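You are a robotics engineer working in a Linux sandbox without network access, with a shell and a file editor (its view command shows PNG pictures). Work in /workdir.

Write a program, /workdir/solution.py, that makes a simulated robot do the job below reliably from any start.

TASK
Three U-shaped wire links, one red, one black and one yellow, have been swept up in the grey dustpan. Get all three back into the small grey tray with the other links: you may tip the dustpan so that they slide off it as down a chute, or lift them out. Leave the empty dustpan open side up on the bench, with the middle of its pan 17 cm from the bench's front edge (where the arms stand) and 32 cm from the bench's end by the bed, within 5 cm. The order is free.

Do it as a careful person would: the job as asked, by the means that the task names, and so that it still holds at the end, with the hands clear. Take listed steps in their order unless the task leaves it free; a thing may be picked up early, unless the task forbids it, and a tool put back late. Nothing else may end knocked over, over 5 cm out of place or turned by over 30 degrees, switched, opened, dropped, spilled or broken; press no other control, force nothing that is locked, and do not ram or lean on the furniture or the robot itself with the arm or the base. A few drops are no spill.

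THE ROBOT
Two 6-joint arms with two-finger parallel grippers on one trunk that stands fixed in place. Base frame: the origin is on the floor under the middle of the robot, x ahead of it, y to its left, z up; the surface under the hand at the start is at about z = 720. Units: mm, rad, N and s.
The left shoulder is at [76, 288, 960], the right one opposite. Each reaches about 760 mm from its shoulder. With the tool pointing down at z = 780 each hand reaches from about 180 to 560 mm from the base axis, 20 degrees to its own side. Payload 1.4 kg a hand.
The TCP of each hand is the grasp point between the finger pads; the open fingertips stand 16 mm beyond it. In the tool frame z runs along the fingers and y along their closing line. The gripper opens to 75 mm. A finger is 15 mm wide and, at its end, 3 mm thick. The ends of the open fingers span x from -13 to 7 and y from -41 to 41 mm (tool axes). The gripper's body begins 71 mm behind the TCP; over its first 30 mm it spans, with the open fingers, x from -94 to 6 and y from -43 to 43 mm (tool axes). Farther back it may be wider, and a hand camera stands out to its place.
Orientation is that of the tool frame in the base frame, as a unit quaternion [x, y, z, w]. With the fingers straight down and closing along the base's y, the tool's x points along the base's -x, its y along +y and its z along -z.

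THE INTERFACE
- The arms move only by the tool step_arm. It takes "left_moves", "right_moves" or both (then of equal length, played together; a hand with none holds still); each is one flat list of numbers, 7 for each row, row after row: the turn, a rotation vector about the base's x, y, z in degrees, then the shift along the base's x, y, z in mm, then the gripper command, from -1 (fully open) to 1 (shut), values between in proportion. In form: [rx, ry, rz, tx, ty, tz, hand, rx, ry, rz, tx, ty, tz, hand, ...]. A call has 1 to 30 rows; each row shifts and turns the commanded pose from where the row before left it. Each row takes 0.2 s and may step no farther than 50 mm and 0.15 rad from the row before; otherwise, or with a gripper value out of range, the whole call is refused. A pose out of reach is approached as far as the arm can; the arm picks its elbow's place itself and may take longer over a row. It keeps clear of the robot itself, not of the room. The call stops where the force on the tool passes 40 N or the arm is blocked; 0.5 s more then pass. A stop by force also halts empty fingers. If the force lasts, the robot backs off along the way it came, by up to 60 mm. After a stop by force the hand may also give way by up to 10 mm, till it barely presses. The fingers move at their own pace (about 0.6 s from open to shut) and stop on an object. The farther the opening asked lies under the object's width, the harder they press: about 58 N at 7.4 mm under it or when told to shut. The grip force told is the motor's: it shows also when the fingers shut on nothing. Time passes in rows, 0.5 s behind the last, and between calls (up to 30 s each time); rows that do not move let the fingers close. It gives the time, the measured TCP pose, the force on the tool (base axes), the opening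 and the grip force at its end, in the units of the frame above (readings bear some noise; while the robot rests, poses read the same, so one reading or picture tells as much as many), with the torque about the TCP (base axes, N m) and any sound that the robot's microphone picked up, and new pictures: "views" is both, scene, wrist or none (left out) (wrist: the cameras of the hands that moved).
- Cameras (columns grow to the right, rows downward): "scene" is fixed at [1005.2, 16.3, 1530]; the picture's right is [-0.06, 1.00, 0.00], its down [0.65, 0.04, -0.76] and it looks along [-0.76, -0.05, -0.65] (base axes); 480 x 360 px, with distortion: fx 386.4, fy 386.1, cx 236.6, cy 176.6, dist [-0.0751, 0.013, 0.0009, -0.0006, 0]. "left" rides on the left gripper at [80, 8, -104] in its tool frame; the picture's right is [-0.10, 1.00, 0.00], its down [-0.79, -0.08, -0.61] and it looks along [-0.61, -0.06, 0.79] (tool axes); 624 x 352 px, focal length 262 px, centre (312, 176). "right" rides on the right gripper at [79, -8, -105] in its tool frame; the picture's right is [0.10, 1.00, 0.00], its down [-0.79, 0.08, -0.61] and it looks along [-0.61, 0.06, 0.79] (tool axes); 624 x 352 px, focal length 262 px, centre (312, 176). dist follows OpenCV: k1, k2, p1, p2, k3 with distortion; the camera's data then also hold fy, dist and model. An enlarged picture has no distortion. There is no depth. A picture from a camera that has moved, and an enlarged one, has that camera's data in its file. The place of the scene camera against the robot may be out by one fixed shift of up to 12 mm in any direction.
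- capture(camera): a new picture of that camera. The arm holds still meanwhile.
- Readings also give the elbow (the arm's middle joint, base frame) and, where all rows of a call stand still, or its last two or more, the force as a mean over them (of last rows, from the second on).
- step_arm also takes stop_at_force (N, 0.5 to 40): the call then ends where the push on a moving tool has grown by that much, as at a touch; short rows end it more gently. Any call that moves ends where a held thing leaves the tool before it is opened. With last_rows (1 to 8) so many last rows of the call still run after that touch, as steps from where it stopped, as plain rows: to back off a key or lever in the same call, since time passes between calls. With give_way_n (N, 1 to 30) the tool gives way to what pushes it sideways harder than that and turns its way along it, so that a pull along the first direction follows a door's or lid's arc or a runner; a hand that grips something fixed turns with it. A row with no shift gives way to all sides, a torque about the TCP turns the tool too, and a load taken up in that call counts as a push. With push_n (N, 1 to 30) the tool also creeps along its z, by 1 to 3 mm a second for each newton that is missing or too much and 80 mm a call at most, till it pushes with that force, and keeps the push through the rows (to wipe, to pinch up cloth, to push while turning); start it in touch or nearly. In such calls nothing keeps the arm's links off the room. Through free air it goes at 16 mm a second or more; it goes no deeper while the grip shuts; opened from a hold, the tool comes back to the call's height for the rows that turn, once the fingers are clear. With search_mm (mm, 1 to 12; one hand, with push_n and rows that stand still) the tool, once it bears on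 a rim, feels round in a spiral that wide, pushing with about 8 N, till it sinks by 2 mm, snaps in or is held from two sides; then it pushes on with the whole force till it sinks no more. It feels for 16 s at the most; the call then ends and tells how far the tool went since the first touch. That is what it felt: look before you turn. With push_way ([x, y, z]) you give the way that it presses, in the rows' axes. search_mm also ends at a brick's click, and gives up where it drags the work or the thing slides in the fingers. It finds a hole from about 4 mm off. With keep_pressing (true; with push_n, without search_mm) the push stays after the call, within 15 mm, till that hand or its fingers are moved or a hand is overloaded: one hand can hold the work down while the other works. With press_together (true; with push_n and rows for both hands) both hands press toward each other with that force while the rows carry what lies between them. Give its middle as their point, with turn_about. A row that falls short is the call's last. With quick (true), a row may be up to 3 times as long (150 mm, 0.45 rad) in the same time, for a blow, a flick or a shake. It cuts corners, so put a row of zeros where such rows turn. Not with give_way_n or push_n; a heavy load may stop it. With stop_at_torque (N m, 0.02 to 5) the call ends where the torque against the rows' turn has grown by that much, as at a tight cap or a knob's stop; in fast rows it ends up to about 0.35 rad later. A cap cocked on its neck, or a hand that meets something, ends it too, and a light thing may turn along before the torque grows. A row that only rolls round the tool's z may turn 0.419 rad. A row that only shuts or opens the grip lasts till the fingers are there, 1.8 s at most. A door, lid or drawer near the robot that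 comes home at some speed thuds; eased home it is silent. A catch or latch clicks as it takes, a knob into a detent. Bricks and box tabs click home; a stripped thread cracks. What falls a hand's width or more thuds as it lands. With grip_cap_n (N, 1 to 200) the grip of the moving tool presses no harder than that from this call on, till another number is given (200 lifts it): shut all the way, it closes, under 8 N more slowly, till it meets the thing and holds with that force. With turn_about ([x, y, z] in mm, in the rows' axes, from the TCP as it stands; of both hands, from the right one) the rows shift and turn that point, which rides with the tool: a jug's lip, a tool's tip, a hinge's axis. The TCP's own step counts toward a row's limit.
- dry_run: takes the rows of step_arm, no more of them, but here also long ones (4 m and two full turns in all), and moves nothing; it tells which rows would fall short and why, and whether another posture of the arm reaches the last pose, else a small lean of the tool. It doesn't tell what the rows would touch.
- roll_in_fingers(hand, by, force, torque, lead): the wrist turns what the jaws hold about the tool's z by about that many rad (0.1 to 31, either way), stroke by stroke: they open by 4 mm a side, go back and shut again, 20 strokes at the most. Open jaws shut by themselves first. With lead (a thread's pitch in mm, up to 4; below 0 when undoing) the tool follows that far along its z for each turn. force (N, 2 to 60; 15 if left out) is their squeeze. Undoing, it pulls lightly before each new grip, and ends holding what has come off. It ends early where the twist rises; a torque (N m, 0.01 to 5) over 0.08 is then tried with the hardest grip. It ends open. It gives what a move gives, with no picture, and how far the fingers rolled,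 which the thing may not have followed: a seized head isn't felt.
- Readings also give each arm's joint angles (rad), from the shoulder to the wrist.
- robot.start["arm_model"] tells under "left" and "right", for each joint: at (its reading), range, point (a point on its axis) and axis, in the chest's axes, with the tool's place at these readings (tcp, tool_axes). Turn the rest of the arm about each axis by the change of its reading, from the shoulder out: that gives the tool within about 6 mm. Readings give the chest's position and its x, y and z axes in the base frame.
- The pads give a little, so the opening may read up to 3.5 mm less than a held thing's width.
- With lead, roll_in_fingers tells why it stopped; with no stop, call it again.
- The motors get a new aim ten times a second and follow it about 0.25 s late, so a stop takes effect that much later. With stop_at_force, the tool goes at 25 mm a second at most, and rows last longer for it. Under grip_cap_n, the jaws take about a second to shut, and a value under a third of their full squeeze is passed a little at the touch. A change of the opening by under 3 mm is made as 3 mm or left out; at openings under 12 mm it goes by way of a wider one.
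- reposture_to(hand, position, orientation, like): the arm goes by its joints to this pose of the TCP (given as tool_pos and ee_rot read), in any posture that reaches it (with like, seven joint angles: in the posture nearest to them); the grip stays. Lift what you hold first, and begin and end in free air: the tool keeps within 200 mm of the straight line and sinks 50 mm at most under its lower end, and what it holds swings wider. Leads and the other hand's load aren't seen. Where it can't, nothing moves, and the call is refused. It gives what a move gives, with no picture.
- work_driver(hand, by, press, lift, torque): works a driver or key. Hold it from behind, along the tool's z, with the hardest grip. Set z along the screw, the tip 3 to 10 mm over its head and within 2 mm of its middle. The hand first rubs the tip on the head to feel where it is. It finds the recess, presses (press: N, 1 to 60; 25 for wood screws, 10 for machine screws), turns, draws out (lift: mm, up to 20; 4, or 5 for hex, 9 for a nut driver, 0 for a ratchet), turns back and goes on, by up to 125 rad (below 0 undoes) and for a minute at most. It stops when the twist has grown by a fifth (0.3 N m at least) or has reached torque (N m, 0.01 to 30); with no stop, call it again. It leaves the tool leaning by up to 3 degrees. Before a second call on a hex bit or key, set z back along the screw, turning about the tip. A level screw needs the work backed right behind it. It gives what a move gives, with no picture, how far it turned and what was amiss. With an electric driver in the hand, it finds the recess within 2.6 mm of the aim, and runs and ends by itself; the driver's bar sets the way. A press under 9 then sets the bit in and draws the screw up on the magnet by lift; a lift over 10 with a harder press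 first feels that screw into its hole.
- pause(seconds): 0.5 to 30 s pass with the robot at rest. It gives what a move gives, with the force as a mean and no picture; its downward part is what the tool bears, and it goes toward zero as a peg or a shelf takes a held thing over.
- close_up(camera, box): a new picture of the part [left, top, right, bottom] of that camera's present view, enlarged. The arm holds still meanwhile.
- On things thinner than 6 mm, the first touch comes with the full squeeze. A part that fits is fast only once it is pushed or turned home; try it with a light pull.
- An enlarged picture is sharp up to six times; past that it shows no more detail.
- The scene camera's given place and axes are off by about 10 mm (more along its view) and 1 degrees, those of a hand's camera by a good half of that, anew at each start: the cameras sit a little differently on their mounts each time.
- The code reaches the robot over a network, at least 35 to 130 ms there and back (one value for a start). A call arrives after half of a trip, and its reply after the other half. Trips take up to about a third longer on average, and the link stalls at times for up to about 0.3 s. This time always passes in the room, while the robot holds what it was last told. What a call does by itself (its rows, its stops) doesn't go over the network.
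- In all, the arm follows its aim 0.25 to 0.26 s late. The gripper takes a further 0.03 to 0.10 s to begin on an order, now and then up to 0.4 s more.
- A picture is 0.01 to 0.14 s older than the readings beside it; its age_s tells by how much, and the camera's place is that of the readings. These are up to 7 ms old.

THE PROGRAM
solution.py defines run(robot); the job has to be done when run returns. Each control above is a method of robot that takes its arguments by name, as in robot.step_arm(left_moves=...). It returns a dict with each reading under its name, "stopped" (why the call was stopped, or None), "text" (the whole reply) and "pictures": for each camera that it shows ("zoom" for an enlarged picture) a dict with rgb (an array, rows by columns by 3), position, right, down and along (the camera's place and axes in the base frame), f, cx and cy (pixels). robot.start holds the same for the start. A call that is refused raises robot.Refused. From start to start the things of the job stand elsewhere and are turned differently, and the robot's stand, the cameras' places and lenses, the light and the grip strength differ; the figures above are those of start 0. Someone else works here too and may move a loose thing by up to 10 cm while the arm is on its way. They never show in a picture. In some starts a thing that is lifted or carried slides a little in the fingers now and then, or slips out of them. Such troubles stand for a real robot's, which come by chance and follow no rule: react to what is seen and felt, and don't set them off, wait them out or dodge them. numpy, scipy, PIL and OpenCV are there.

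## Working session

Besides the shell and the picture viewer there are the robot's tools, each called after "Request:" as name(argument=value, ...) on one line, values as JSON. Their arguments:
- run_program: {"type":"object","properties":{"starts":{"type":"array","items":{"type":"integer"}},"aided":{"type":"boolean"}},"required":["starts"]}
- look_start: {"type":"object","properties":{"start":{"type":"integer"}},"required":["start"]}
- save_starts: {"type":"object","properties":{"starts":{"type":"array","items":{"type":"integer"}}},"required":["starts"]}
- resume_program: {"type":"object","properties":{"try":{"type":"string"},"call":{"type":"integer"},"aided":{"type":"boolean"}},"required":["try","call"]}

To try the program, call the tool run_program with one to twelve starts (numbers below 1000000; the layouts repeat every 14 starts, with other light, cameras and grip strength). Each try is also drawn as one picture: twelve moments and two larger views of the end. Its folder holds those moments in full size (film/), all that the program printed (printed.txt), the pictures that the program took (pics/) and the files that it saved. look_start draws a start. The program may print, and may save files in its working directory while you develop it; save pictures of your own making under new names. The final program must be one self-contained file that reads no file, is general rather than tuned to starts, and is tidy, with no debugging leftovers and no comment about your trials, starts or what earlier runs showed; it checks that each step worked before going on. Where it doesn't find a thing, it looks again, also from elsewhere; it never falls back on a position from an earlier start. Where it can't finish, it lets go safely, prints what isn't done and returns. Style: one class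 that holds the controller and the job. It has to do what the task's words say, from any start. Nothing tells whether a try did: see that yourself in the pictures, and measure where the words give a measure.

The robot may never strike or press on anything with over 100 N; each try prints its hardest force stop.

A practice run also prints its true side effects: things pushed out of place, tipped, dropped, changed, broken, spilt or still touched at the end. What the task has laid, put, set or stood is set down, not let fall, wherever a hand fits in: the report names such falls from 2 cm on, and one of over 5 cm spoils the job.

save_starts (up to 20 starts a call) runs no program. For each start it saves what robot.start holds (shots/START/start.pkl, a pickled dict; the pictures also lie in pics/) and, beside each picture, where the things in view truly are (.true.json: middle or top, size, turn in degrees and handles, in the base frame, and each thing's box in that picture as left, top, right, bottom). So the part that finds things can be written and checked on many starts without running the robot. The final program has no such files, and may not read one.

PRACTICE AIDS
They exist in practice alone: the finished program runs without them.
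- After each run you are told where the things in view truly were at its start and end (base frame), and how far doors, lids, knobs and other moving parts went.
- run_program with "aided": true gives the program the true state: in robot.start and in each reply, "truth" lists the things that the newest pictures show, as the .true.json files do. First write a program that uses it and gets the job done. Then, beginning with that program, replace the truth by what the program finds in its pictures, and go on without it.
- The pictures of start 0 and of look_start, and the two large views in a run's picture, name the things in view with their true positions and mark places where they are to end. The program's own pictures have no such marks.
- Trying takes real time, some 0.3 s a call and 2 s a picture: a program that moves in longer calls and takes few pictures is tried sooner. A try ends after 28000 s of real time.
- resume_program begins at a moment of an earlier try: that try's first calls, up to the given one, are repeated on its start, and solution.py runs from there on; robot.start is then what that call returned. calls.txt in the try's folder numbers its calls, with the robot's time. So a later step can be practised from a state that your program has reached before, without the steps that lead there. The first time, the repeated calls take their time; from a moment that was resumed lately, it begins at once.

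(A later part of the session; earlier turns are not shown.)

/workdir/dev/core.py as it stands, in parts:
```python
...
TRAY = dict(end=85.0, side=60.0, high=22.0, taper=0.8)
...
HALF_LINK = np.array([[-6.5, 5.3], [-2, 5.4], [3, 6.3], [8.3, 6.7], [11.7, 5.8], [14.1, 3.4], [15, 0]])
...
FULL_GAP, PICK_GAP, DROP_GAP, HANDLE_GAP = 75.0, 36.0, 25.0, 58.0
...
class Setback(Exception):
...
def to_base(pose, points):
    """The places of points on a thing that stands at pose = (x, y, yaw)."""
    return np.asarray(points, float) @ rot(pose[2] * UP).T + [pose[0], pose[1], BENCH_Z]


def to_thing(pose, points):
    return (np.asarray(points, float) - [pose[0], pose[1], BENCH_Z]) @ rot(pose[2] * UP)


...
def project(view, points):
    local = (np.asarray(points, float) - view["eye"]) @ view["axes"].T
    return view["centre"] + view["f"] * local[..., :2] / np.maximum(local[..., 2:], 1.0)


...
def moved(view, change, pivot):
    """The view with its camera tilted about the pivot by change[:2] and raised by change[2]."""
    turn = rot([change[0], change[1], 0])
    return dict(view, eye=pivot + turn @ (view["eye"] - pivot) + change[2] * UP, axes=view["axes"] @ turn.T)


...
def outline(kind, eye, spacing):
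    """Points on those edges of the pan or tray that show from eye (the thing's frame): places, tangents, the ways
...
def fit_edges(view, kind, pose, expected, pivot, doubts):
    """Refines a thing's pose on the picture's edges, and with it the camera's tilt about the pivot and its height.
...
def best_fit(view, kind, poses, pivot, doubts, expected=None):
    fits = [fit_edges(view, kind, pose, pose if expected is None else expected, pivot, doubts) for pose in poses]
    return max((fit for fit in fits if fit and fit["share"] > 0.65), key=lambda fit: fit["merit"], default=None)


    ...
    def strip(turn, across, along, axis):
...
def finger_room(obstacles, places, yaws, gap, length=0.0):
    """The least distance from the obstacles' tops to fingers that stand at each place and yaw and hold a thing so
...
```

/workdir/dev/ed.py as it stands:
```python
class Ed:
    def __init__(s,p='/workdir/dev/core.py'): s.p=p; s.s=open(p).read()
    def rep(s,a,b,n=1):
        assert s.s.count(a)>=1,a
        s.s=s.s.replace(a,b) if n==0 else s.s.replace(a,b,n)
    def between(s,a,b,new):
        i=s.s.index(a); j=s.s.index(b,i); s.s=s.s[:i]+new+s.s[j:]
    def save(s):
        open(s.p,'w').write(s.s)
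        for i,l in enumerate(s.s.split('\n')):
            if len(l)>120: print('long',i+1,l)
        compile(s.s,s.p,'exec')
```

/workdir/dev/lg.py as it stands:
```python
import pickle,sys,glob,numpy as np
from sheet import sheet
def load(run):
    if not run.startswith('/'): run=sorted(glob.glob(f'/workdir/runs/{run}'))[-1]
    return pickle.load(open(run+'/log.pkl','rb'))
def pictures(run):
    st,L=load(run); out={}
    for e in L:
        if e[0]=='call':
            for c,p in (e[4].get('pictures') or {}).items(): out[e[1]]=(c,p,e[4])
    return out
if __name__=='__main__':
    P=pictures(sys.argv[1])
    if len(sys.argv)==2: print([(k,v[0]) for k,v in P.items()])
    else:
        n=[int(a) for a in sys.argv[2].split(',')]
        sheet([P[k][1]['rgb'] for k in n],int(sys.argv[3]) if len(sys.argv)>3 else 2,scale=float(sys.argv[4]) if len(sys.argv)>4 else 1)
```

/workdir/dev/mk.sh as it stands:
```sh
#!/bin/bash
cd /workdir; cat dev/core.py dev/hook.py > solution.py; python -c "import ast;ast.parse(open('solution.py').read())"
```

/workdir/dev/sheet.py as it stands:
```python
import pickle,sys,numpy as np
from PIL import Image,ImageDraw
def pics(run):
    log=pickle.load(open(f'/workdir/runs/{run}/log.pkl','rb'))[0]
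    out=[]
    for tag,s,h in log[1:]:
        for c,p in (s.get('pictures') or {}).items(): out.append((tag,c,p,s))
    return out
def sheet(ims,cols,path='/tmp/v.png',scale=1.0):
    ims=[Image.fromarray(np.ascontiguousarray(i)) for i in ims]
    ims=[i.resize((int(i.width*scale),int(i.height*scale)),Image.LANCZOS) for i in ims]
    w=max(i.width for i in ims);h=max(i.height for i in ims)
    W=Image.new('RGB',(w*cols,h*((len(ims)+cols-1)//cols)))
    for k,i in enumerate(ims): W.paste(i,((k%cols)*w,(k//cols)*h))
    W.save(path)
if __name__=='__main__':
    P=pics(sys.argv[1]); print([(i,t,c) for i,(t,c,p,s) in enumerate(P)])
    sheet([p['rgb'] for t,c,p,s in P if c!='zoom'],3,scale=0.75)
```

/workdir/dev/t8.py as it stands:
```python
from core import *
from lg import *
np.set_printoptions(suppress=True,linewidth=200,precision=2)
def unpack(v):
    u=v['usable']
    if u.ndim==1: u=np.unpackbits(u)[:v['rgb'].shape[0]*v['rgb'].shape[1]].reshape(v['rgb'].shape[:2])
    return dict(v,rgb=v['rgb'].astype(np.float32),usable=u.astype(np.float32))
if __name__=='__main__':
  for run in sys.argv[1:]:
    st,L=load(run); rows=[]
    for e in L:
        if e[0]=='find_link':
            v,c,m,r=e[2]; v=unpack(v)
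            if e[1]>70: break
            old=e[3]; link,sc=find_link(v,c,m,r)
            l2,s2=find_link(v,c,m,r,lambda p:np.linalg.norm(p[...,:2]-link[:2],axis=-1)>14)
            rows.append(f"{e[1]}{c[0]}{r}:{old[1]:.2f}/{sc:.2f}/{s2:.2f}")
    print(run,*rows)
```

```bash
cd /workdir/dev; python lg.py 012_start12; grep -n "fit tray" ../runs/012_start12/out.txt | cut -c1-170; python lg.py 012_start12 24,26 2 1.2
```

```text
[(3, 'scene'), (4, 'zoom'), (5, 'zoom'), (7, 'left'), (9, 'left'), (11, 'left'), (13, 'left'), (24, 'scene'), (25, 'zoom'), (26, 'zoom'), (28, 'left'), (30, 'left'), (36, 'left'), (43, 'scene'), (44, 'zoom'), (45, 'zoom'), (47, 'left'), (49, 'left'), (56, 'left'), (63, 'scene'), (64, 'zoom'), (65, 'zoom'), (67, 'left'), (69, 'left'), (76, 'left'), (83, 'scene'), (84, 'zoom'), (85, 'zoom'), (87, 'right'), (89, 'right'), (91, 'right'), (93, 'right'), (104, 'scene'), (105, 'zoom'), (106, 'zoom')]
6: fit tray {pose: [290.2 282.3 1.530], change: [0.000 0.000 -0.525], share: 1.00, merit: 99.98, spread: [3.993 1.489 0.019 0.000 0.000 5.484]}
7: fit tray {pose: [291.9 283.9 1.531], change: [0.000 0.000 -3.999], share: 0.70, merit: 39.75, spread: [1.254 0.435 0.005 0.000 0.000 1.903]}
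44: fit tray {pose: [290.1 282.2 1.531], change: [0.000 0.000 -0.353], share: 1.00, merit: 99.99, spread: [3.992 1.482 0.019 0.000 0.000 5.479]}
45: fit tray {pose: [291.9 283.9 1.531], change: [0.000 0.000 -4.005], share: 0.70, merit: 39.75, spread: [1.255 0.437 0.005 0.000 0.000 1.903]}
71:  fit tray {pose: [286.1 276.5 1.535], change: [0.034 -0.001 -0.628], share: 1.00, merit: 57.14, spread: [0.402 0.776 0.007 0.016 0.017 0.525]}
85: fit tray {pose: [290.3 282.3 1.529], change: [0.000 0.000 -0.455], share: 1.00, merit: 99.99, spread: [3.985 1.484 0.019 0.000 0.000 5.474]}
86: fit tray {pose: [291.9 283.9 1.530], change: [0.000 0.000 -4.103], share: 0.70, merit: 39.74, spread: [1.235 0.431 0.005 0.000 0.000 1.874]}
113:  fit tray {pose: [283.6 272.3 1.528], change: [0.045 -0.007 -1.196], share: 1.00, merit: 67.38, spread: [0.679 0.403 0.005 0.014 0.023 1.020]}
127: fit tray {pose: [289.9 282.2 1.531], change: [0.000 0.000 -0.040], share: 1.00, merit: 99.99, spread: [3.997 1.494 0.019 0.000 0.000 5.488]}
128: fit tray {pose: [291.9 283.9 1.531], change: [0.000 0.000 -3.958], share: 0.70, merit: 39.75, spread: [1.255 0.436 0.005 0.000 0.000 1.904]}
154:  fit tray {pose: [285.8 273.1 1.536], change: [0.015 -0.004 -0.765], share: 1.00, merit: 48.34, spread: [1.035 1.478 0.007 0.015 0.026 1.165]}
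168: fit tray {pose: [290.2 282.1 1.530], change: [0.000 0.000 -0.433], share: 1.00, merit: 99.99, spread: [4.016 1.509 0.019 0.000 0.000 5.512]}
169: fit tray {pose: [291.9 283.9 1.530], change: [0.000 0.000 -3.994], share: 0.70, merit: 39.75, spread: [1.253 0.436 0.005 0.000 0.000 1.901]}
202: fit tray {pose: [290.2 282.2 1.531], change: [0.000 0.000 -0.472], share: 1.00, merit: 99.99, spread: [3.996 1.505 0.019 0.000 0.000 5.486]}
203: fit tray {pose: [291.9 283.9 1.531], change: [0.000 0.000 -4.005], share: 0.70, merit: 39.75, spread: [1.256 0.437 0.005 0.000 0.000 1.904]}
```

View /tmp/v.png

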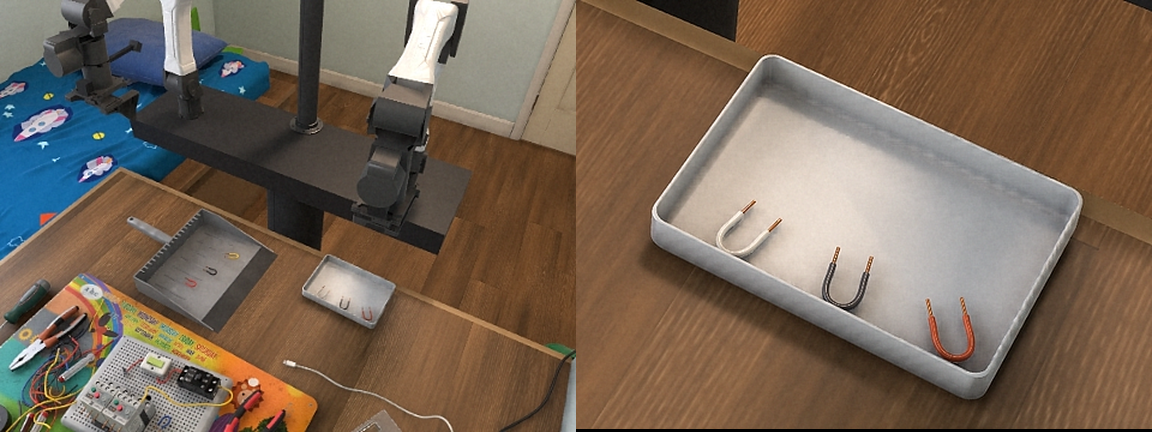

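```bash
cd /workdir/dev; cat > t10.py <<'E'
from t8 import *
import core
from sheet import sheet
def overlay(v,kind,fit,pivot):
    vv=moved(v,fit['change'],pivot)
    pts,_,_,_=outline(kind,to_thing(fit['pose'],vv['eye']),5)
    px=project(vv,to_base(fit['pose'],pts))
    im=cv2.resize(np.clip(v['rgb'],0,255).astype(np.uint8),None,fx=2,fy=2,interpolation=cv2.INTER_CUBIC)
    for p in px: cv2.circle(im,tuple(int(round(a)) for a in (p+0.5)*2-0.5),1,(0,255,0),-1)
    return im
if __name__=='__main__':
    st,L=load(sys.argv[1]); ims=[]
    for e in L:
        if e[0]=='best_fit' and e[1] in [int(a) for a in sys.argv[2].split(',')] and e[3]:
            v,kind,poses,a=e[2]; ims.append(overlay(unpack(v),kind,e[3],a[0])); print(e[1],kind,e[3])
    sheet(ims,int(sys.argv[3]) if len(sys.argv)>3 else 1)
E
python t10.py 012_start12 26; cd ../runs; for r in 009_* 012_*; do echo $r $(grep -m4 "^ fit" $r/out.txt | sed -E 's/.*fit (\w+).*change: \[.* (\S+)\], share: ([0-9.]+), merit: ([0-9.-]+).*/\1 \2 \3 \4 |/'); done
```

```text
26 tray {'pose': array([291.93, 283.88,   1.53]), 'change': array([ 0.,  0., -4.]), 'share': np.float64(0.7), 'merit': np.float64(39.74761456427315), 'spread': array([1.25, 0.44, 0.  , 0.  , 0.  , 1.9 ])}
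009_start10 pan 5.270 0.98 229.55 | pan 6.315 0.97 227.38 | tray 4.143 1.00 99.71 | tray 8.7 1.00 98.81 |
009_start3 pan 6.533 1.00 241.31 | pan 11.6 1.00 239.90 | tray -2.022 1.00 99.93 | tray -0.247 1.00 100.00 |
009_start4 pan 9.7 1.00 240.49 | pan 13.4 0.97 223.21 | tray 4.479 1.00 99.67 | tray 7.7 1.00 99.08 |
009_start5 pan -1.785 0.99 235.88 | pan 7.3 1.00 241.10 | tray -2.258 1.00 99.90 | tray -5.599 0.70 39.51 |
009_start6 pan 3.297 1.00 241.82 | pan 5.291 1.00 241.56 | tray -2.717 1.00 99.88 | tray 1.015 1.00 99.98 |
009_start7 pan 13.6 1.00 239.07 | pan 17.8 1.00 237.06 | tray 4.544 1.00 99.66 | tray 9.3 0.96 90.63 |
009_start8 pan 9.0 1.00 240.71 | pan 11.4 0.82 153.96 | tray 2.299 1.00 99.91 | tray 6.007 0.71 41.43 |
009_start9 pan 10.1 1.00 240.36 | pan 15.0 1.00 238.49 | tray -2.164 1.00 99.91 | tray 1.007 0.78 55.98 |
012_start10 pan 5.062 0.98 229.59 | pan 6.332 0.97 227.37 | tray 3.889 1.00 99.75 | tray 8.8 1.00 98.77 |
012_start11 pan -1.821 1.00 241.95 | pan 0.358 1.00 242.00 | tray -3.464 1.00 99.80 | tray -1.011 1.00 99.98 |
012_start12 pan 4.095 1.00 241.73 | pan 7.8 1.00 238.06 | tray -0.525 1.00 99.98 | tray -3.999 0.70 39.75 |
012_start13 pan 8.1 1.00 240.95 | pan 12.8 0.98 229.46 | tray 3.404 1.00 99.82 | tray 4.020 0.80 59.75 |
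012_start3 pan 6.452 1.00 241.33 | pan 11.5 1.00 239.93 | tray -2.325 1.00 99.91 | tray -0.173 0.99 98.00 |
012_start4 pan 9.7 1.00 240.49 | pan 13.4 0.97 223.20 | tray 4.479 1.00 99.67 | tray 7.6 1.00 99.10 |
```

View /tmp/v.png

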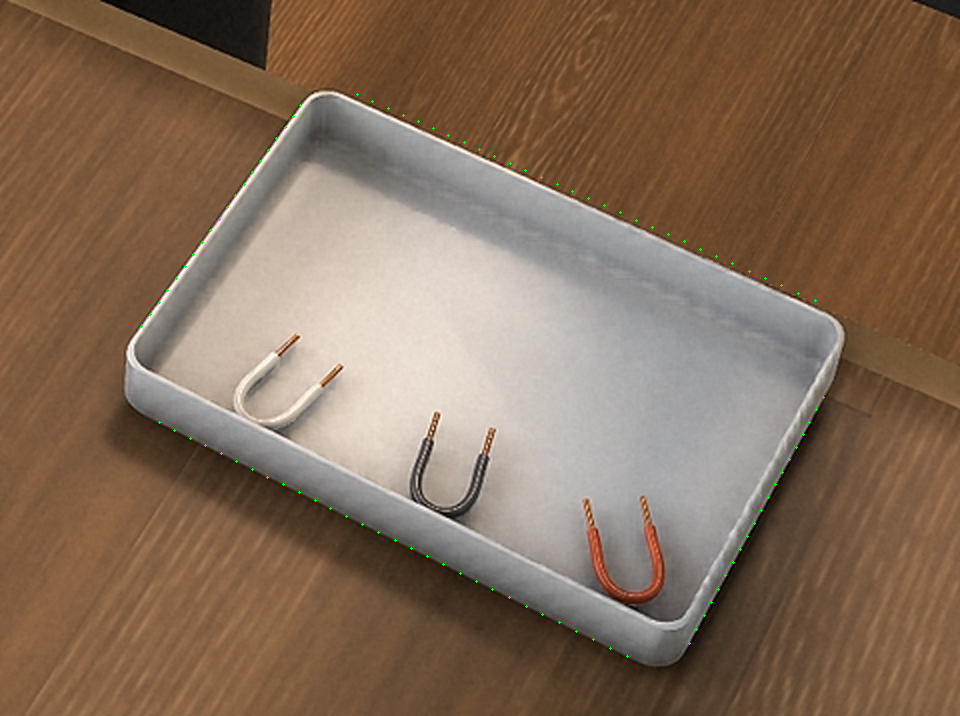

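```bash
cd /workdir/dev; cat > t11.py <<'E'
from t8 import *
import core,glob
D=[]
for r in sorted(glob.glob('/workdir/runs/009_*')+glob.glob('/workdir/runs/012_*')):
    st,L=load(r); nz=0
    for e in L:
        if e[0]=='best_fit' and e[2][1]=='tray' and e[3]:
            v,kind,poses,a=e[2]
            scene=v['eye'][2]>1300
            if scene:
                nz+=1
                if nz!=2: continue
            D.append((scene,unpack(v),e[3]['pose'],a))
print(len(D))
for high,taper in ((22,.8),(22,2),(22,3),(22,4),(21,2),(21,3),(20,2)):
    core.TRAY['taper']=taper; core.TRAY['high']=high
    out={True:[],False:[]}
    for scene,v,pose,a in D:
        f=fit_edges(v,'tray',pose,a[2] if len(a)>2 else pose,a[0],a[1])
        out[scene].append((f['share'],f['merit'],f['change'][2]))
    print(high,taper,*[f"min {np.min(o,0)[0]:.2f} mean {np.mean(o,0)}" for o in out.values()])
E
python t11.py
```

```text
54
22 0.8 min 0.70 mean [ 0.89 78.49  3.07] min 0.94 mean [ 1.   66.63 -0.61]
22 2 min 0.70 mean [ 0.92 80.98 -1.8 ] min 0.95 mean [ 1.   65.97 -0.88]
22 3 min 0.72 mean [ 0.91 78.37 -6.1 ] min 0.87 mean [ 0.99 64.89 -1.16]
22 4 min 0.71 mean [ 0.91 77.68 -7.28] min 0.63 mean [ 0.95 58.76 -1.33]
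21 2 min 0.80 mean [ 0.98 94.5  -3.46] min 0.95 mean [ 1.   65.82 -1.84]
21 3 min 0.80 mean [ 0.97 91.27 -7.83] min 0.87 mean [ 0.99 64.59 -2.11]
20 2 min 0.80 mean [ 0.99 94.2  -6.15] min 0.95 mean [ 1.   65.63 -2.83]
```

```bash
cd /workdir/dev; python - <<'E'
from ed import Ed
e=Ed()
e.rep("taper=0.8","taper=1.5")
e.rep("""            fit = best_fit(view, kind, [fit["pose"]], view["eye"], doubts)
""","""            fit = best_fit(view, kind, [fit["pose"]], view["eye"], doubts) or fit
""")
e.rep("""        yaws = np.radians(np.arange(0, 360, 15))
        to_walls, to_links = (np.array([finger_room(points, places, np.full(len(places), yaw), gap, 38) for yaw in yaws])
""","""        yaws = np.radians(np.arange(0, 360, 15))
        to_walls, to_links = (np.array([finger_room(points, places, yaw, gap, LINK_LENGTH) for yaw in yaws])
""")
e.rep("def finger_room(obstacles, places, yaws, gap, length=0.0):","def finger_room(obstacles, places, yaw, gap, length=0.0):")
e.rep("to fingers that stand at each place and yaw and hold a thing so\n    long.","to fingers that stand at each place, at this yaw, and hold a thing\n    so long.")
e.rep("    cos, sin = np.cos(yaws)[:, None], np.sin(yaws)[:, None]\n","    cos, sin = np.cos(yaw), np.sin(yaw)\n")
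e.rep("place[None], np.array([yaw]), gap)","place[None], yaw, gap)")
e.rep("place[None], np.array([yaw]), DROP_GAP, 38)","place[None], yaw, DROP_GAP, LINK_LENGTH)")
e.rep("""LIKELY, SURE = 0.45, 0.6  # scores of a match with a link
LINK = np.r_[HALF_LINK, HALF_LINK[-2::-1] * [1, -1]]
""","""LINK = np.r_[HALF_LINK, HALF_LINK[-2::-1] * [1, -1]]
LINK_LENGTH = 38.0  # with some play in the grip
LIKELY, SURE = 0.45, 0.6  # scores of a match with a link
""")
e.save()
E
./mk.sh; cat > chk.py <<'E'
import sys,glob,re
for r in sorted(glob.glob('/workdir/runs/'+sys.argv[1]),key=lambda r:int(r.split('start')[-1])):
    t=open(r+'/out.txt').read()
    print(r.split('/')[-1],'|',' / '.join(l.strip()[:110] for l in t.split('\n') if l.startswith(('Setback','Not done','Traceback')) or '!!' in l or '> search' in l or '> look' in l), 'DONE' if '\nDone' in t else 'FAIL')
E
```

```text
(no output)
```

Request:
run_program(starts=[14,15,16,17,18,19,20,21,22,23])

```text
start 14: the program ran to its end; ended at 299 s after 157 calls; force stops 0; side effects: none; picture: runs/013_start14/film.png
truly, at the start (base frame, mm): narrow red wire link middle [400.0, -124.0, 725.0], turned -90.0 degrees; grey link tray middle [298.0, 233.0, 731.0], turned -137.0 degrees; narrow black wire link middle [350.0, -104.0, 725.0], turned -90.0 degrees; narrow yellow wire link middle [300.0, -124.0, 725.0], turned -90.0 degrees; dustpan middle [350.0, -168.0, 752.0], turned 90.0 degrees; bench front top [300.0, 0.0, 720.0], turned -90.0 degrees; wide grey wire link middle [271.0, 252.0, 725.0], turned -35.0 degrees; charging cable plug middle [458.0, 161.0, 723.0], turned -78.0 degrees; wide white wire link middle [309.0, 288.0, 725.0], turned -58.0 degrees; breaker lever middle [588.0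, 51.0, 779.0], turned to -22.0 degrees (shut -22.0, open 22.0); green rocker switch middle [600.0, -41.0, 765.0], turned to -8.0 degrees (shut -8.0, open 8.0); 8 cm straight yellow wire middle [570.0, -235.0, 732.0]; red switch lead middle [608.0, -12.0, 752.0]; yellow feed lead middle [626.0, 63.0, 780.0]; 8 cm gently bent dark blue wire middle [614.0, -231.0, 731.0]; long-nose pliers middle [630.0, 148.0, 737.0], turned -8.0 degrees
truly, at the end (base frame, mm): narrow red wire link middle [279.0, 183.0, 725.0], turned 44.0 degrees; grey link tray middle [298.0, 233.0, 731.0], turned -137.0 degrees; narrow black wire link middle [315.0, 216.0, 725.0], turned 44.0 degrees; narrow yellow wire link middle [348.0, 248.0, 725.0], turned 46.0 degrees; dustpan middle [332.0, -287.0, 752.0], turned 89.0 degrees; bench front top [300.0, 0.0, 720.0], turned -90.0 degrees; wide white wire link middle [309.0, 288.0, 725.0], turned -58.0 degrees; wide grey wire link middle [271.0, 252.0, 725.0], turned -35.0 degrees; white charging cable middle [451.0, 349.0, 749.0]; wide orange wire link middle [234.0, 215.0, 725.0], turned -12.0 degrees; white charger middle [490.0, 469.0, 771.0], turned -77.0 degrees; charging cable plug middle [458.0, 161.0, 723.0], turned -78.0 degrees; black lamp cord middle [296.0, 601.0, 738.0]; power strip middle [478.0, 522.0, 735.0], turned -77.0 degrees; empty blister pack middle [553.0, 342.0, 725.0], turned -28.0 degrees; 8 cm straight yellow wire middle [570.0, -235.0, 732.0]
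truly, parts that move: breaker lever turns from -22 (shut) to 22 (open) degrees: -22 at the start, -22 to -22 on the way, -22 at the end; green rocker switch turns from -8 (shut) to 8 (open) degrees: -8 at the start, -8 to -8 on the way, -8 at the end; power strip switch turns from -10 (shut) to 10 (open) degrees: 10 at the start, 10 to 10 on the way, 10 at the end; long-nose pliers handle turns from 0 (shut) to 32 (open) degrees: 4 at the start, 4 to 4 on the way, 4 at the end; combination pliers handle turns from 0 (shut) to 32 (open) degrees: 0 at the start, 0 to 0 on the way, 0 at the end
Done: the three links lie in the tray and the dustpan stands in its place.
 calls 157 time 297.0

start 15: the program ran to its end; ended at 413 s after 175 calls; force stops 0; side effects: none; picture: runs/013_start15/film.png
truly, at the start (base frame, mm): narrow red wire link middle [400.0, -123.0, 725.0], turned -90.0 degrees; grey link tray middle [316.0, 126.0, 731.0], turned -117.0 degrees; narrow black wire link middle [350.0, -104.0, 725.0], turned -90.0 degrees; narrow yellow wire link middle [300.0, -123.0, 725.0], turned -90.0 degrees; dustpan middle [350.0, -168.0, 752.0], turned 90.0 degrees; bench front top [300.0, 0.0, 720.0], turned -90.0 degrees; wide orange wire link middle [261.0, 88.0, 725.0], turned 8.0 degrees; wide grey wire link middle [284.0, 135.0, 725.0], turned -15.0 degrees; wide white wire link middle [308.0, 182.0, 725.0], turned -38.0 degrees; charging cable plug middle [458.0, 162.0, 723.0], turned -78.0 degrees; breaker lever middle [588.0, 51.0, 779.0], turned to -22.0 degrees (shut -22.0, open 22.0); 8 cm straight yellow wire middle [570.0, -235.0, 732.0]; green rocker switch middle [600.0, -41.0, 765.0], turned to -8.0 degrees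 (shut -8.0, open 8.0); red switch lead middle [608.0, -12.0, 752.0]; yellow feed lead middle [626.0, 64.0, 780.0]; 8 cm gently bent dark blue wire middle [614.0, -231.0, 731.0]
truly, at the end (base frame, mm): narrow red wire link middle [339.0, 96.0, 727.0], turned 1.0 degrees; grey link tray middle [316.0, 126.0, 731.0], turned -117.0 degrees; narrow black wire link middle [336.0, 106.0, 725.0], turned -30.0 degrees; narrow yellow wire link middle [310.0, 73.0, 725.0], turned 149.0 degrees; dustpan middle [331.0, -295.0, 752.0], turned 90.0 degrees; bench front top [300.0, 0.0, 720.0], turned -90.0 degrees; wide white wire link middle [308.0, 182.0, 725.0], turned -38.0 degrees; white charging cable middle [451.0, 349.0, 749.0]; wide grey wire link middle [284.0, 135.0, 725.0], turned -15.0 degrees; white charger middle [490.0, 469.0, 771.0], turned -77.0 degrees; wide orange wire link middle [261.0, 88.0, 725.0], turned 8.0 degrees; charging cable plug middle [458.0, 162.0, 723.0], turned -78.0 degrees; empty blister pack middle [552.0, 342.0, 725.0], turned -28.0 degrees; black lamp cord middle [296.0, 601.0, 738.0]; power strip middle [478.0, 522.0, 735.0], turned -77.0 degrees; 8 cm straight yellow wire middle [570.0, -235.0, 732.0]
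truly, parts that move: breaker lever turns from -22 (shut) to 22 (open) degrees: -22 at the start, -22 to -22 on the way, -22 at the end; green rocker switch turns from -8 (shut) to 8 (open) degrees: -8 at the start, -8 to -8 on the way, -8 at the end; long-nose pliers handle turns from 0 (shut) to 32 (open) degrees: 4 at the start, 4 to 4 on the way, 4 at the end; combination pliers handle turns from 0 (shut) to 32 (open) degrees: 0 at the start, 0 to 0 on the way, 0 at the end
Setback: the red link has slipped out of the right hand.
Setback: the red link has slipped out of the left hand.
Not done: the black link isn't found.
 calls 175 time 413.1

start 16: the program ran to its end; ended at 208 s after 108 calls; force stops 0; side effects: none; picture: runs/013_start16/film.png
truly, at the start (base frame, mm): narrow red wire link middle [400.0, -73.0, 725.0], turned -90.0 degrees; grey link tray middle [275.0, 255.0, 731.0], turned 120.0 degrees; narrow black wire link middle [350.0, -54.0, 725.0], turned -90.0 degrees; narrow yellow wire link middle [300.0, -73.0, 725.0], turned -90.0 degrees; dustpan middle [350.0, -118.0, 752.0], turned 90.0 degrees; bench front top [300.0, 50.0, 720.0], turned -90.0 degrees; wide white wire link middle [326.0, 231.0, 725.0], turned -161.0 degrees; wide grey wire link middle [300.0, 277.0, 725.0], turned -138.0 degrees; charging cable plug middle [458.0, 212.0, 723.0], turned -78.0 degrees; wide orange wire link middle [273.0, 322.0, 725.0], turned -115.0 degrees; 8 cm straight yellow wire middle [570.0, -185.0, 732.0]; breaker lever middle [588.0, 101.0, 779.0], turned to -22.0 degrees (shut -22.0, open 22.0); green rocker switch middle [600.0, 9.0, 765.0], turned to -8.0 degrees (shut -8.0, open 8.0); 8 cm gently bent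 dark blue wire middle [614.0, -181.0, 731.0]; yellow feed lead middle [626.0, 114.0, 780.0]; red switch lead middle [608.0, 38.0, 752.0]
truly, at the end (base frame, mm): narrow red wire link middle [260.0, 190.0, 725.0], turned 140.0 degrees; grey link tray middle [275.0, 255.0, 731.0], turned 120.0 degrees; narrow black wire link middle [266.0, 246.0, 725.0], turned -59.0 degrees; narrow yellow wire link middle [286.0, 202.0, 725.0], turned -58.0 degrees; dustpan middle [334.0, -252.0, 752.0], turned 90.0 degrees; bench front top [300.0, 50.0, 720.0], turned -90.0 degrees; wide orange wire link middle [273.0, 322.0, 725.0], turned -115.0 degrees; wide grey wire link middle [300.0, 277.0, 725.0], turned -138.0 degrees; wide white wire link middle [326.0, 231.0, 725.0], turned -161.0 degrees; white charging cable middle [451.0, 399.0, 749.0]; charging cable plug middle [458.0, 212.0, 723.0], turned -78.0 degrees; white charger middle [490.0, 519.0, 771.0], turned -77.0 degrees; empty blister pack middle [552.0, 392.0, 725.0], turned -28.0 degrees; 8 cm straight yellow wire middle [570.0, -185.0, 732.0]; black lamp cord middle [296.0, 651.0, 738.0]; power strip middle [478.0, 572.0, 735.0], turned -77.0 degrees
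truly, parts that move: breaker lever turns from -22 (shut) to 22 (open) degrees: -22 at the start, -22 to -22 on the way, -22 at the end; green rocker switch turns from -8 (shut) to 8 (open) degrees: -8 at the start, -8 to -8 on the way, -8 at the end; long-nose pliers handle turns from 0 (shut) to 32 (open) degrees: 4 at the start, 4 to 4 on the way, 4 at the end; combination pliers handle turns from 0 (shut) to 32 (open) degrees: 0 at the start, 0 to 0 on the way, 0 at the end
Setback: the red link has slipped out of the left hand.
Done: the three links lie in the tray and the dustpan stands in its place.
 calls 108 time 205.6

start 17: the program ran to its end; ended at 206 s after 111 calls; force stops 0; side effects: none; picture: runs/013_start17/film.png
truly, at the start (base frame, mm): narrow red wire link middle [400.0, -74.0, 725.0], turned -90.0 degrees; grey link tray middle [256.0, 209.0, 731.0], turned 18.0 degrees; narrow black wire link middle [350.0, -54.0, 725.0], turned -90.0 degrees; narrow yellow wire link middle [300.0, -74.0, 725.0], turned -90.0 degrees; dustpan middle [350.0, -118.0, 752.0], turned 90.0 degrees; bench front top [300.0, 50.0, 720.0], turned -90.0 degrees; wide grey wire link middle [272.0, 180.0, 725.0], turned 120.0 degrees; wide orange wire link middle [322.0, 198.0, 725.0], turned 143.0 degrees; wide white wire link middle [222.0, 164.0, 725.0], turned 97.0 degrees; charging cable plug middle [458.0, 211.0, 723.0], turned -78.0 degrees; breaker lever middle [588.0, 101.0, 779.0], turned to -22.0 degrees (shut -22.0, open 22.0); 8 cm straight yellow wire middle [570.0, -185.0, 732.0]; green rocker switch middle [600.0, 9.0, 765.0], turned to -8.0 degrees (shut -8.0, open 8.0); yellow feed lead middle [626.0, 113.0, 780.0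]; 8 cm gently bent dark blue wire middle [614.0, -181.0, 731.0]; large cross-head screwdriver middle [671.0, -334.0, 733.0], turned 2.0 degrees
truly, at the end (base frame, mm): narrow red wire link middle [225.0, 214.0, 725.0], turned -75.0 degrees; grey link tray middle [256.0, 209.0, 731.0], turned 18.0 degrees; narrow black wire link middle [257.0, 227.0, 725.0], turned -75.0 degrees; narrow yellow wire link middle [295.0, 245.0, 725.0], turned -75.0 degrees; dustpan middle [332.0, -256.0, 752.0], turned 89.0 degrees; bench front top [300.0, 50.0, 720.0], turned -90.0 degrees; white charging cable middle [451.0, 399.0, 749.0]; wide orange wire link middle [322.0, 198.0, 725.0], turned 143.0 degrees; wide grey wire link middle [272.0, 180.0, 725.0], turned 120.0 degrees; wide white wire link middle [222.0, 164.0, 725.0], turned 97.0 degrees; charging cable plug middle [458.0, 211.0, 723.0], turned -78.0 degrees; white charger middle [490.0, 519.0, 771.0], turned -77.0 degrees; empty blister pack middle [553.0, 392.0, 725.0], turned -28.0 degrees; power strip middle [478.0, 572.0, 735.0], turned -77.0 degrees; black plug middle [471.0, 601.0, 759.0], turned -77.0 degrees; 8 cm straight yellow wire middle [570.0, -185.0, 732.0]
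truly, parts that move: breaker lever turns from -22 (shut) to 22 (open) degrees: -22 at the start, -22 to -22 on the way, -22 at the end; green rocker switch turns from -8 (shut) to 8 (open) degrees: -8 at the start, -8 to -8 on the way, -8 at the end; long-nose pliers handle turns from 0 (shut) to 32 (open) degrees: 4 at the start, 4 to 4 on the way, 4 at the end; combination pliers handle turns from 0 (shut) to 32 (open) degrees: 0 at the start, 0 to 0 on the way, 0 at the end
Done: the three links lie in the tray and the dustpan stands in its place.
 calls 111 time 204.5

start 18: the program ran to its end; ended at 284 s after 147 calls; force stops 0; side effects: none; picture: runs/013_start18/film.png
truly, at the start (base frame, mm): narrow red wire link middle [400.0, -124.0, 725.0], turned -90.0 degrees; grey link tray middle [280.0, 215.0, 731.0], turned 51.0 degrees; narrow black wire link middle [350.0, -104.0, 725.0], turned -90.0 degrees; narrow yellow wire link middle [300.0, -124.0, 725.0], turned -90.0 degrees; dustpan middle [350.0, -168.0, 752.0], turned 90.0 degrees; bench front top [300.0, 0.0, 720.0], turned -90.0 degrees; wide white wire link middle [276.0, 159.0, 725.0], turned 130.0 degrees; wide grey wire link middle [309.0, 199.0, 725.0], turned 153.0 degrees; 8 cm straight yellow wire middle [570.0, -235.0, 732.0]; wide orange wire link middle [342.0, 240.0, 725.0], turned 176.0 degrees; charging cable plug middle [458.0, 161.0, 723.0], turned -78.0 degrees; 8 cm gently bent dark blue wire middle [614.0, -231.0, 731.0]; red lead second end middle [638.0, -229.0, 738.0], turned -98.0 degrees; large cross-head screwdriver middle [671.0, -384.0, 733.0], turned 2.0 degrees; 7 cm J-shaped black wire middle [648.0, -213.0, 735.0]; combination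 pliers middle [662.0, -280.0, 737.0], turned -7.0 degrees
truly, at the end (base frame, mm): narrow red wire link middle [232.0, 199.0, 725.0], turned -74.0 degrees; grey link tray middle [280.0, 215.0, 731.0], turned 51.0 degrees; narrow black wire link middle [269.0, 221.0, 725.0], turned 61.0 degrees; narrow yellow wire link middle [300.0, 258.0, 725.0], turned 63.0 degrees; dustpan middle [329.0, -295.0, 752.0], turned 89.0 degrees; bench front top [300.0, 0.0, 720.0], turned -90.0 degrees; wide orange wire link middle [342.0, 240.0, 725.0], turned 176.0 degrees; wide grey wire link middle [309.0, 199.0, 725.0], turned 153.0 degrees; white charging cable middle [451.0, 349.0, 749.0]; wide white wire link middle [276.0, 159.0, 725.0], turned 130.0 degrees; white charger middle [490.0, 469.0, 771.0], turned -77.0 degrees; charging cable plug middle [458.0, 161.0, 723.0], turned -78.0 degrees; black lamp cord middle [296.0, 601.0, 738.0]; black plug middle [471.0, 551.0, 759.0], turned -77.0 degrees; power strip middle [478.0, 522.0, 735.0], turned -77.0 degrees; empty blister pack middle [553.0, 342.0, 725.0], turned -28.0 degrees
truly, parts that move: breaker lever turns from -22 (shut) to 22 (open) degrees: -22 at the start, -22 to -22 on the way, -22 at the end; green rocker switch turns from -8 (shut) to 8 (open) degrees: -8 at the start, -8 to -8 on the way, -8 at the end; long-nose pliers handle turns from 0 (shut) to 32 (open) degrees: 4 at the start, 4 to 4 on the way, 4 at the end
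Setback: the red link has slipped out of the right hand.
Done: the three links lie in the tray and the dustpan stands in its place.
 calls 147 time 281.9

start 19: the program ran to its end; ended at 205 s after 108 calls; force stops 0; side effects: none; picture: runs/013_start19/film.png
truly, at the start (base frame, mm): narrow red wire link middle [400.0, -73.0, 725.0], turned -90.0 degrees; grey link tray middle [350.0, 225.0, 731.0], turned -96.0 degrees; narrow black wire link middle [350.0, -54.0, 725.0], turned -90.0 degrees; narrow yellow wire link middle [300.0, -73.0, 725.0], turned -90.0 degrees; dustpan middle [350.0, -118.0, 752.0], turned 90.0 degrees; bench front top [300.0, 50.0, 720.0], turned -90.0 degrees; wide orange wire link middle [312.0, 170.0, 725.0], turned 29.0 degrees; wide grey wire link middle [317.0, 222.0, 725.0], turned 6.0 degrees; charging cable plug middle [458.0, 212.0, 723.0], turned -78.0 degrees; wide white wire link middle [323.0, 274.0, 725.0], turned -17.0 degrees; breaker lever middle [588.0, 101.0, 779.0], turned to -22.0 degrees (shut -22.0, open 22.0); green rocker switch middle [600.0, 9.0, 765.0], turned to -8.0 degrees (shut -8.0, open 8.0); yellow feed lead middle [626.0, 114.0, 780.0]; red switch lead middle [608.0, 38.0, 752.0]; long-nose pliers middle [630.0, 198.0, 737.0], turned -8.0 degrees; white charging cable middle [451.0, 399.0, 749.0]
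truly, at the end (base frame, mm): narrow red wire link middle [363.0, 235.0, 729.0], turned -8.0 degrees; grey link tray middle [350.0, 225.0, 731.0], turned -96.0 degrees; narrow black wire link middle [369.0, 227.0, 725.0], turned -90.0 degrees; narrow yellow wire link middle [363.0, 180.0, 725.0], turned -89.0 degrees; dustpan middle [343.0, -229.0, 752.0], turned 91.0 degrees; bench front top [300.0, 50.0, 720.0], turned -90.0 degrees; wide grey wire link middle [317.0, 222.0, 725.0], turned 6.0 degrees; wide orange wire link middle [312.0, 170.0, 725.0], turned 29.0 degrees; white charging cable middle [451.0, 399.0, 749.0]; charging cable plug middle [458.0, 212.0, 723.0], turned -78.0 degrees; white charger middle [490.0, 519.0, 771.0], turned -77.0 degrees; empty blister pack middle [552.0, 392.0, 725.0], turned -28.0 degrees; black lamp cord middle [296.0, 651.0, 738.0]; 8 cm straight yellow wire middle [570.0, -185.0, 732.0]
truly, parts that move: breaker lever turns from -22 (shut) to 22 (open) degrees: -22 at the start, -22 to -22 on the way, -22 at the end; green rocker switch turns from -8 (shut) to 8 (open) degrees: -8 at the start, -8 to -8 on the way, -8 at the end; long-nose pliers handle turns from 0 (shut) to 32 (open) degrees: 4 at the start, 4 to 4 on the way, 4 at the end; right bench drawer slides from 0 (shut) to 340 (open) mm: 0 at the start, 0 to 0 on the way, 0 at the end; combination pliers handle turns from 0 (shut) to 32 (open) degrees: 0 at the start, 0 to 0 on the way, 0 at the end
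Setback: stopped in row 4 (left hand): the held thing left the tool; the commanded pose is now the measured one.
Setback: the red link has slipped out of the left hand.
Done: the three links lie in the tray and the dustpan stands in its place.
 calls 108 time 202.3

start 20: the program ran to its end; ended at 207 s after 108 calls; force stops 0; side effects: none; picture: runs/013_start20/film.png
truly, at the start (base frame, mm): narrow red wire link middle [350.0, -74.0, 725.0], turned -90.0 degrees; grey link tray middle [289.0, 128.0, 731.0], turned 1.0 degrees; narrow black wire link middle [300.0, -54.0, 725.0], turned -90.0 degrees; narrow yellow wire link middle [250.0, -74.0, 725.0], turned -90.0 degrees; dustpan middle [300.0, -118.0, 752.0], turned 90.0 degrees; bench front top [250.0, 50.0, 720.0], turned -90.0 degrees; wide white wire link middle [243.0, 95.0, 725.0], turned 80.0 degrees; wide grey wire link middle [296.0, 96.0, 725.0], turned 103.0 degrees; wide orange wire link middle [348.0, 97.0, 725.0], turned 126.0 degrees; 8 cm straight yellow wire middle [520.0, -185.0, 732.0]; 8 cm gently bent dark blue wire middle [564.0, -181.0, 731.0]; large cross-head screwdriver middle [621.0, -334.0, 733.0], turned 2.0 degrees; charging cable plug middle [408.0, 211.0, 723.0], turned -78.0 degrees; combination pliers middle [612.0, -230.0, 737.0], turned -7.0 degrees; combination pliers handle middle [605.0, -215.0, 737.0], turned to 0.0 degrees (shut 0.0, open 32.0); 7 cm J-shaped black wire middle [598.0, -163.0, 735.0]
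truly, at the end (base frame, mm): narrow red wire link middle [258.0, 145.0, 725.0], turned -89.0 degrees; grey link tray middle [289.0, 128.0, 731.0], turned 1.0 degrees; narrow black wire link middle [297.0, 150.0, 725.0], turned -91.0 degrees; narrow yellow wire link middle [336.0, 149.0, 725.0], turned -88.0 degrees; dustpan middle [284.0, -247.0, 752.0], turned 91.0 degrees; bench front top [250.0, 50.0, 720.0], turned -90.0 degrees; white charging cable middle [401.0, 399.0, 749.0]; charging cable plug middle [408.0, 211.0, 723.0], turned -78.0 degrees; wide grey wire link middle [296.0, 96.0, 725.0], turned 103.0 degrees; wide white wire link middle [243.0, 95.0, 725.0], turned 80.0 degrees; wide orange wire link middle [348.0, 97.0, 725.0], turned 126.0 degrees; white charger middle [440.0, 519.0, 771.0], turned -77.0 degrees; empty blister pack middle [503.0, 392.0, 725.0], turned -28.0 degrees; 8 cm straight yellow wire middle [520.0, -185.0, 732.0]; large cross-head screwdriver middle [621.0, -334.0, 733.0], turned 2.0 degrees; breaker lever middle [538.0, 101.0, 779.0], turned to -22.0 degrees (shut -22.0, open 22.0)
truly, parts that move: combination pliers handle turns from 0 (shut) to 32 (open) degrees: 0 at the start, 0 to 0 on the way, 0 at the end; breaker lever turns from -22 (shut) to 22 (open) degrees: -22 at the start, -22 to -22 on the way, -22 at the end; green rocker switch turns from -8 (shut) to 8 (open) degrees: -8 at the start, -8 to -8 on the way, -8 at the end; long-nose pliers handle turns from 0 (shut) to 32 (open) degrees: 4 at the start, 4 to 4 on the way, 4 at the end
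Setback: stopped in row 4 (left hand): the held thing left the tool; the commanded pose is now the measured one.
Done: the three links lie in the tray and the dustpan stands in its place.
 calls 108 time 204.3

start 21: the program ran to its end; ended at 174 s after 89 calls; force stops 0; side effects: none; picture: runs/013_start21/film.png
truly, at the start (base frame, mm): narrow red wire link middle [400.0, -24.0, 725.0], turned -90.0 degrees; grey link tray middle [332.0, 282.0, 731.0], turned 9.0 degrees; narrow black wire link middle [350.0, -4.0, 725.0], turned -90.0 degrees; narrow yellow wire link middle [300.0, -24.0, 725.0], turned -90.0 degrees; dustpan middle [350.0, -68.0, 752.0], turned 90.0 degrees; bench front top [300.0, 100.0, 720.0], turned -90.0 degrees; wide white wire link middle [291.0, 243.0, 725.0], turned 88.0 degrees; wide grey wire link middle [343.0, 251.0, 725.0], turned 111.0 degrees; wide orange wire link middle [395.0, 260.0, 725.0], turned 134.0 degrees; charging cable plug middle [458.0, 261.0, 723.0], turned -78.0 degrees; breaker lever middle [588.0, 151.0, 779.0], turned to -22.0 degrees (shut -22.0, open 22.0); green rocker switch middle [600.0, 59.0, 765.0], turned to -8.0 degrees (shut -8.0, open 8.0); yellow feed lead middle [626.0, 163.0, 780.0]; red switch lead middle [608.0, 88.0, 752.0]; long-nose pliers middle [630.0, 248.0, 737.0], turned -8.0 degrees; white charging cable middle [451.0, 449.0, 749.0]
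truly, at the end (base frame, mm): narrow red wire link middle [291.0, 298.0, 725.0], turned -76.0 degrees; grey link tray middle [332.0, 282.0, 731.0], turned 9.0 degrees; narrow black wire link middle [332.0, 298.0, 725.0], turned -75.0 degrees; narrow yellow wire link middle [370.0, 302.0, 725.0], turned -76.0 degrees; dustpan middle [334.0, -194.0, 752.0], turned 91.0 degrees; bench front top [300.0, 100.0, 720.0], turned -90.0 degrees; wide white wire link middle [291.0, 243.0, 725.0], turned 88.0 degrees; wide grey wire link middle [343.0, 251.0, 725.0], turned 111.0 degrees; wide orange wire link middle [395.0, 260.0, 725.0], turned 134.0 degrees; white charging cable middle [451.0, 449.0, 749.0]; charging cable plug middle [458.0, 261.0, 723.0], turned -78.0 degrees; white charger middle [490.0, 569.0, 771.0], turned -77.0 degrees; empty blister pack middle [553.0, 442.0, 725.0], turned -28.0 degrees; breaker lever middle [588.0, 151.0, 779.0], turned to -22.0 degrees (shut -22.0, open 22.0); long-nose pliers handle middle [623.0, 279.0, 737.0], turned to 4.0 degrees (shut 0.0, open 32.0); 8 cm straight yellow wire middle [570.0, -135.0, 732.0]
truly, parts that move: breaker lever turns from -22 (shut) to 22 (open) degrees: -22 at the start, -22 to -22 on the way, -22 at the end; green rocker switch turns from -8 (shut) to 8 (open) degrees: -8 at the start, -8 to -8 on the way, -8 at the end; long-nose pliers handle turns from 0 (shut) to 32 (open) degrees: 4 at the start, 4 to 4 on the way, 4 at the end; combination pliers handle turns from 0 (shut) to 32 (open) degrees: 0 at the start, 0 to 0 on the way, 0 at the end
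Done: the three links lie in the tray and the dustpan stands in its place.
 calls 89 time 172.1

start 22: the program ran to its end; ended at 484 s after 243 calls; force stops 0; side effects: none; picture: runs/013_start22/film.png
truly, at the start (base frame, mm): narrow red wire link middle [450.0, -73.0, 725.0], turned -90.0 degrees; grey link tray middle [329.0, 199.0, 731.0], turned 47.0 degrees; narrow black wire link middle [400.0, -54.0, 725.0], turned -90.0 degrees; narrow yellow wire link middle [350.0, -73.0, 725.0], turned -90.0 degrees; dustpan middle [400.0, -118.0, 752.0], turned 90.0 degrees; bench front top [350.0, 50.0, 720.0], turned -90.0 degrees; wide white wire link middle [322.0, 143.0, 725.0], turned 127.0 degrees; wide grey wire link middle [357.0, 182.0, 725.0], turned 149.0 degrees; wide orange wire link middle [392.0, 221.0, 725.0], turned 172.0 degrees; charging cable plug middle [508.0, 212.0, 723.0], turned -78.0 degrees; breaker lever middle [638.0, 101.0, 779.0], turned to -22.0 degrees (shut -22.0, open 22.0); 8 cm straight yellow wire middle [620.0, -185.0, 732.0]; white charging cable middle [501.0, 399.0, 749.0]; yellow feed lead middle [676.0, 114.0, 780.0]; green rocker switch middle [650.0, 9.0, 765.0], turned to -8.0 degrees (shut -8.0, open 8.0); long-nose pliers middle [680.0, 198.0, 737.0], turned -8.0 degrees
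truly, at the end (base frame, mm): narrow red wire link middle [353.0, 248.0, 725.0], turned 45.0 degrees; grey link tray middle [329.0, 199.0, 731.0], turned 47.0 degrees; narrow black wire link middle [295.0, 182.0, 725.0], turned -46.0 degrees; narrow yellow wire link middle [318.0, 215.0, 725.0], turned -30.0 degrees; dustpan middle [387.0, -236.0, 752.0], turned 90.0 degrees; bench front top [350.0, 50.0, 720.0], turned -90.0 degrees; wide orange wire link middle [392.0, 221.0, 725.0], turned 172.0 degrees; wide grey wire link middle [357.0, 182.0, 725.0], turned 149.0 degrees; wide white wire link middle [322.0, 143.0, 725.0], turned 127.0 degrees; white charging cable middle [501.0, 399.0, 749.0]; charging cable plug middle [508.0, 212.0, 723.0], turned -78.0 degrees; white charger middle [540.0, 519.0, 771.0], turned -77.0 degrees; black lamp cord middle [346.0, 651.0, 738.0]; right bench drawer middle [443.0, -179.0, 618.0], slid to 0.0 (shut 0.0, open 340.0); empty blister pack middle [602.0, 392.0, 725.0], turned -28.0 degrees; power strip middle [528.0, 572.0, 735.0], turned -77.0 degrees
truly, parts that move: breaker lever turns from -22 (shut) to 22 (open) degrees: -22 at the start, -22 to -22 on the way, -22 at the end; green rocker switch turns from -8 (shut) to 8 (open) degrees: -8 at the start, -8 to -8 on the way, -8 at the end; long-nose pliers handle turns from 0 (shut) to 32 (open) degrees: 4 at the start, 4 to 4 on the way, 4 at the end; right bench drawer slides from 0 (shut) to 340 (open) mm: 0 at the start, 0 to 0 on the way, 0 at the end; combination pliers handle turns from 0 (shut) to 32 (open) degrees: 0 at the start, 0 to 0 on the way, 0 at the end
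Setback: the yellow link has slipped out of the left hand.
Setback: the left hand has missed the yellow link.
Setback: the black link has slipped out of the left hand.
Done: the three links lie in the tray and the dustpan stands in its place.
 calls 243 time 482.6

start 23: the program ran to its end; ended at 294 s after 159 calls; force stops 0; side effects: none; picture: runs/013_start23/film.png
truly, at the start (base frame, mm): narrow red wire link middle [450.0, -74.0, 725.0], turned -90.0 degrees; grey link tray middle [313.0, 254.0, 731.0], turned 110.0 degrees; narrow black wire link middle [400.0, -54.0, 725.0], turned -90.0 degrees; narrow yellow wire link middle [350.0, -74.0, 725.0], turned -90.0 degrees; dustpan middle [400.0, -118.0, 752.0], turned 90.0 degrees; bench front top [350.0, 50.0, 720.0], turned -90.0 degrees; wide white wire link middle [360.0, 222.0, 725.0], turned -171.0 degrees; wide grey wire link middle [341.0, 271.0, 725.0], turned -148.0 degrees; wide orange wire link middle [322.0, 320.0, 725.0], turned -125.0 degrees; 8 cm straight yellow wire middle [620.0, -185.0, 732.0]; right bench drawer middle [443.0, -179.0, 618.0], slid to 0.0 (shut 0.0, open 340.0); charging cable plug middle [508.0, 211.0, 723.0], turned -78.0 degrees; 8 cm gently bent dark blue wire middle [664.0, -181.0, 731.0]; large cross-head screwdriver middle [721.0, -334.0, 733.0], turned 2.0 degrees; 7 cm J-shaped black wire middle [698.0, -163.0, 735.0]; green rocker switch middle [650.0, 9.0, 765.0], turned to -8.0 degrees (shut -8.0, open 8.0)
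truly, at the end (base frame, mm): narrow red wire link middle [287.0, 292.0, 725.0], turned -61.0 degrees; grey link tray middle [313.0, 254.0, 731.0], turned 110.0 degrees; narrow black wire link middle [297.0, 249.0, 725.0], turned 31.0 degrees; narrow yellow wire link middle [318.0, 208.0, 725.0], turned -74.0 degrees; dustpan middle [382.0, -239.0, 752.0], turned 90.0 degrees; bench front top [350.0, 50.0, 720.0], turned -90.0 degrees; wide orange wire link middle [322.0, 320.0, 725.0], turned -125.0 degrees; wide grey wire link middle [341.0, 271.0, 725.0], turned -148.0 degrees; wide white wire link middle [360.0, 222.0, 725.0], turned -171.0 degrees; white charging cable middle [501.0, 399.0, 749.0]; charging cable plug middle [508.0, 211.0, 723.0], turned -78.0 degrees; white charger middle [540.0, 519.0, 771.0], turned -77.0 degrees; black lamp cord middle [346.0, 651.0, 738.0]; right bench drawer middle [443.0, -179.0, 618.0], slid to 0.0 (shut 0.0, open 340.0); empty blister pack middle [603.0, 392.0, 725.0], turned -28.0 degrees; power strip middle [528.0, 572.0, 735.0], turned -77.0 degrees
truly, parts that move: right bench drawer slides from 0 (shut) to 340 (open) mm: 0 at the start, 0 to 0 on the way, 0 at the end; green rocker switch turns from -8 (shut) to 8 (open) degrees: -8 at the start, -8 to -8 on the way, -8 at the end; breaker lever turns from -22 (shut) to 22 (open) degrees: -22 at the start, -22 to -22 on the way, -22 at the end; left bench drawer slides from 0 (shut) to 340 (open) mm: 0 at the start, 0 to 0 on the way, 0 at the end; long-nose pliers handle turns from 0 (shut) to 32 (open) degrees: 4 at the start, 4 to 4 on the way, 4 at the end; combination pliers handle turns from 0 (shut) to 32 (open) degrees: 0 at the start, 0 to 0 on the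 way, 0 at the end
Done: the three links lie in the tray and the dustpan stands in its place.
 calls 159 time 289.9
```

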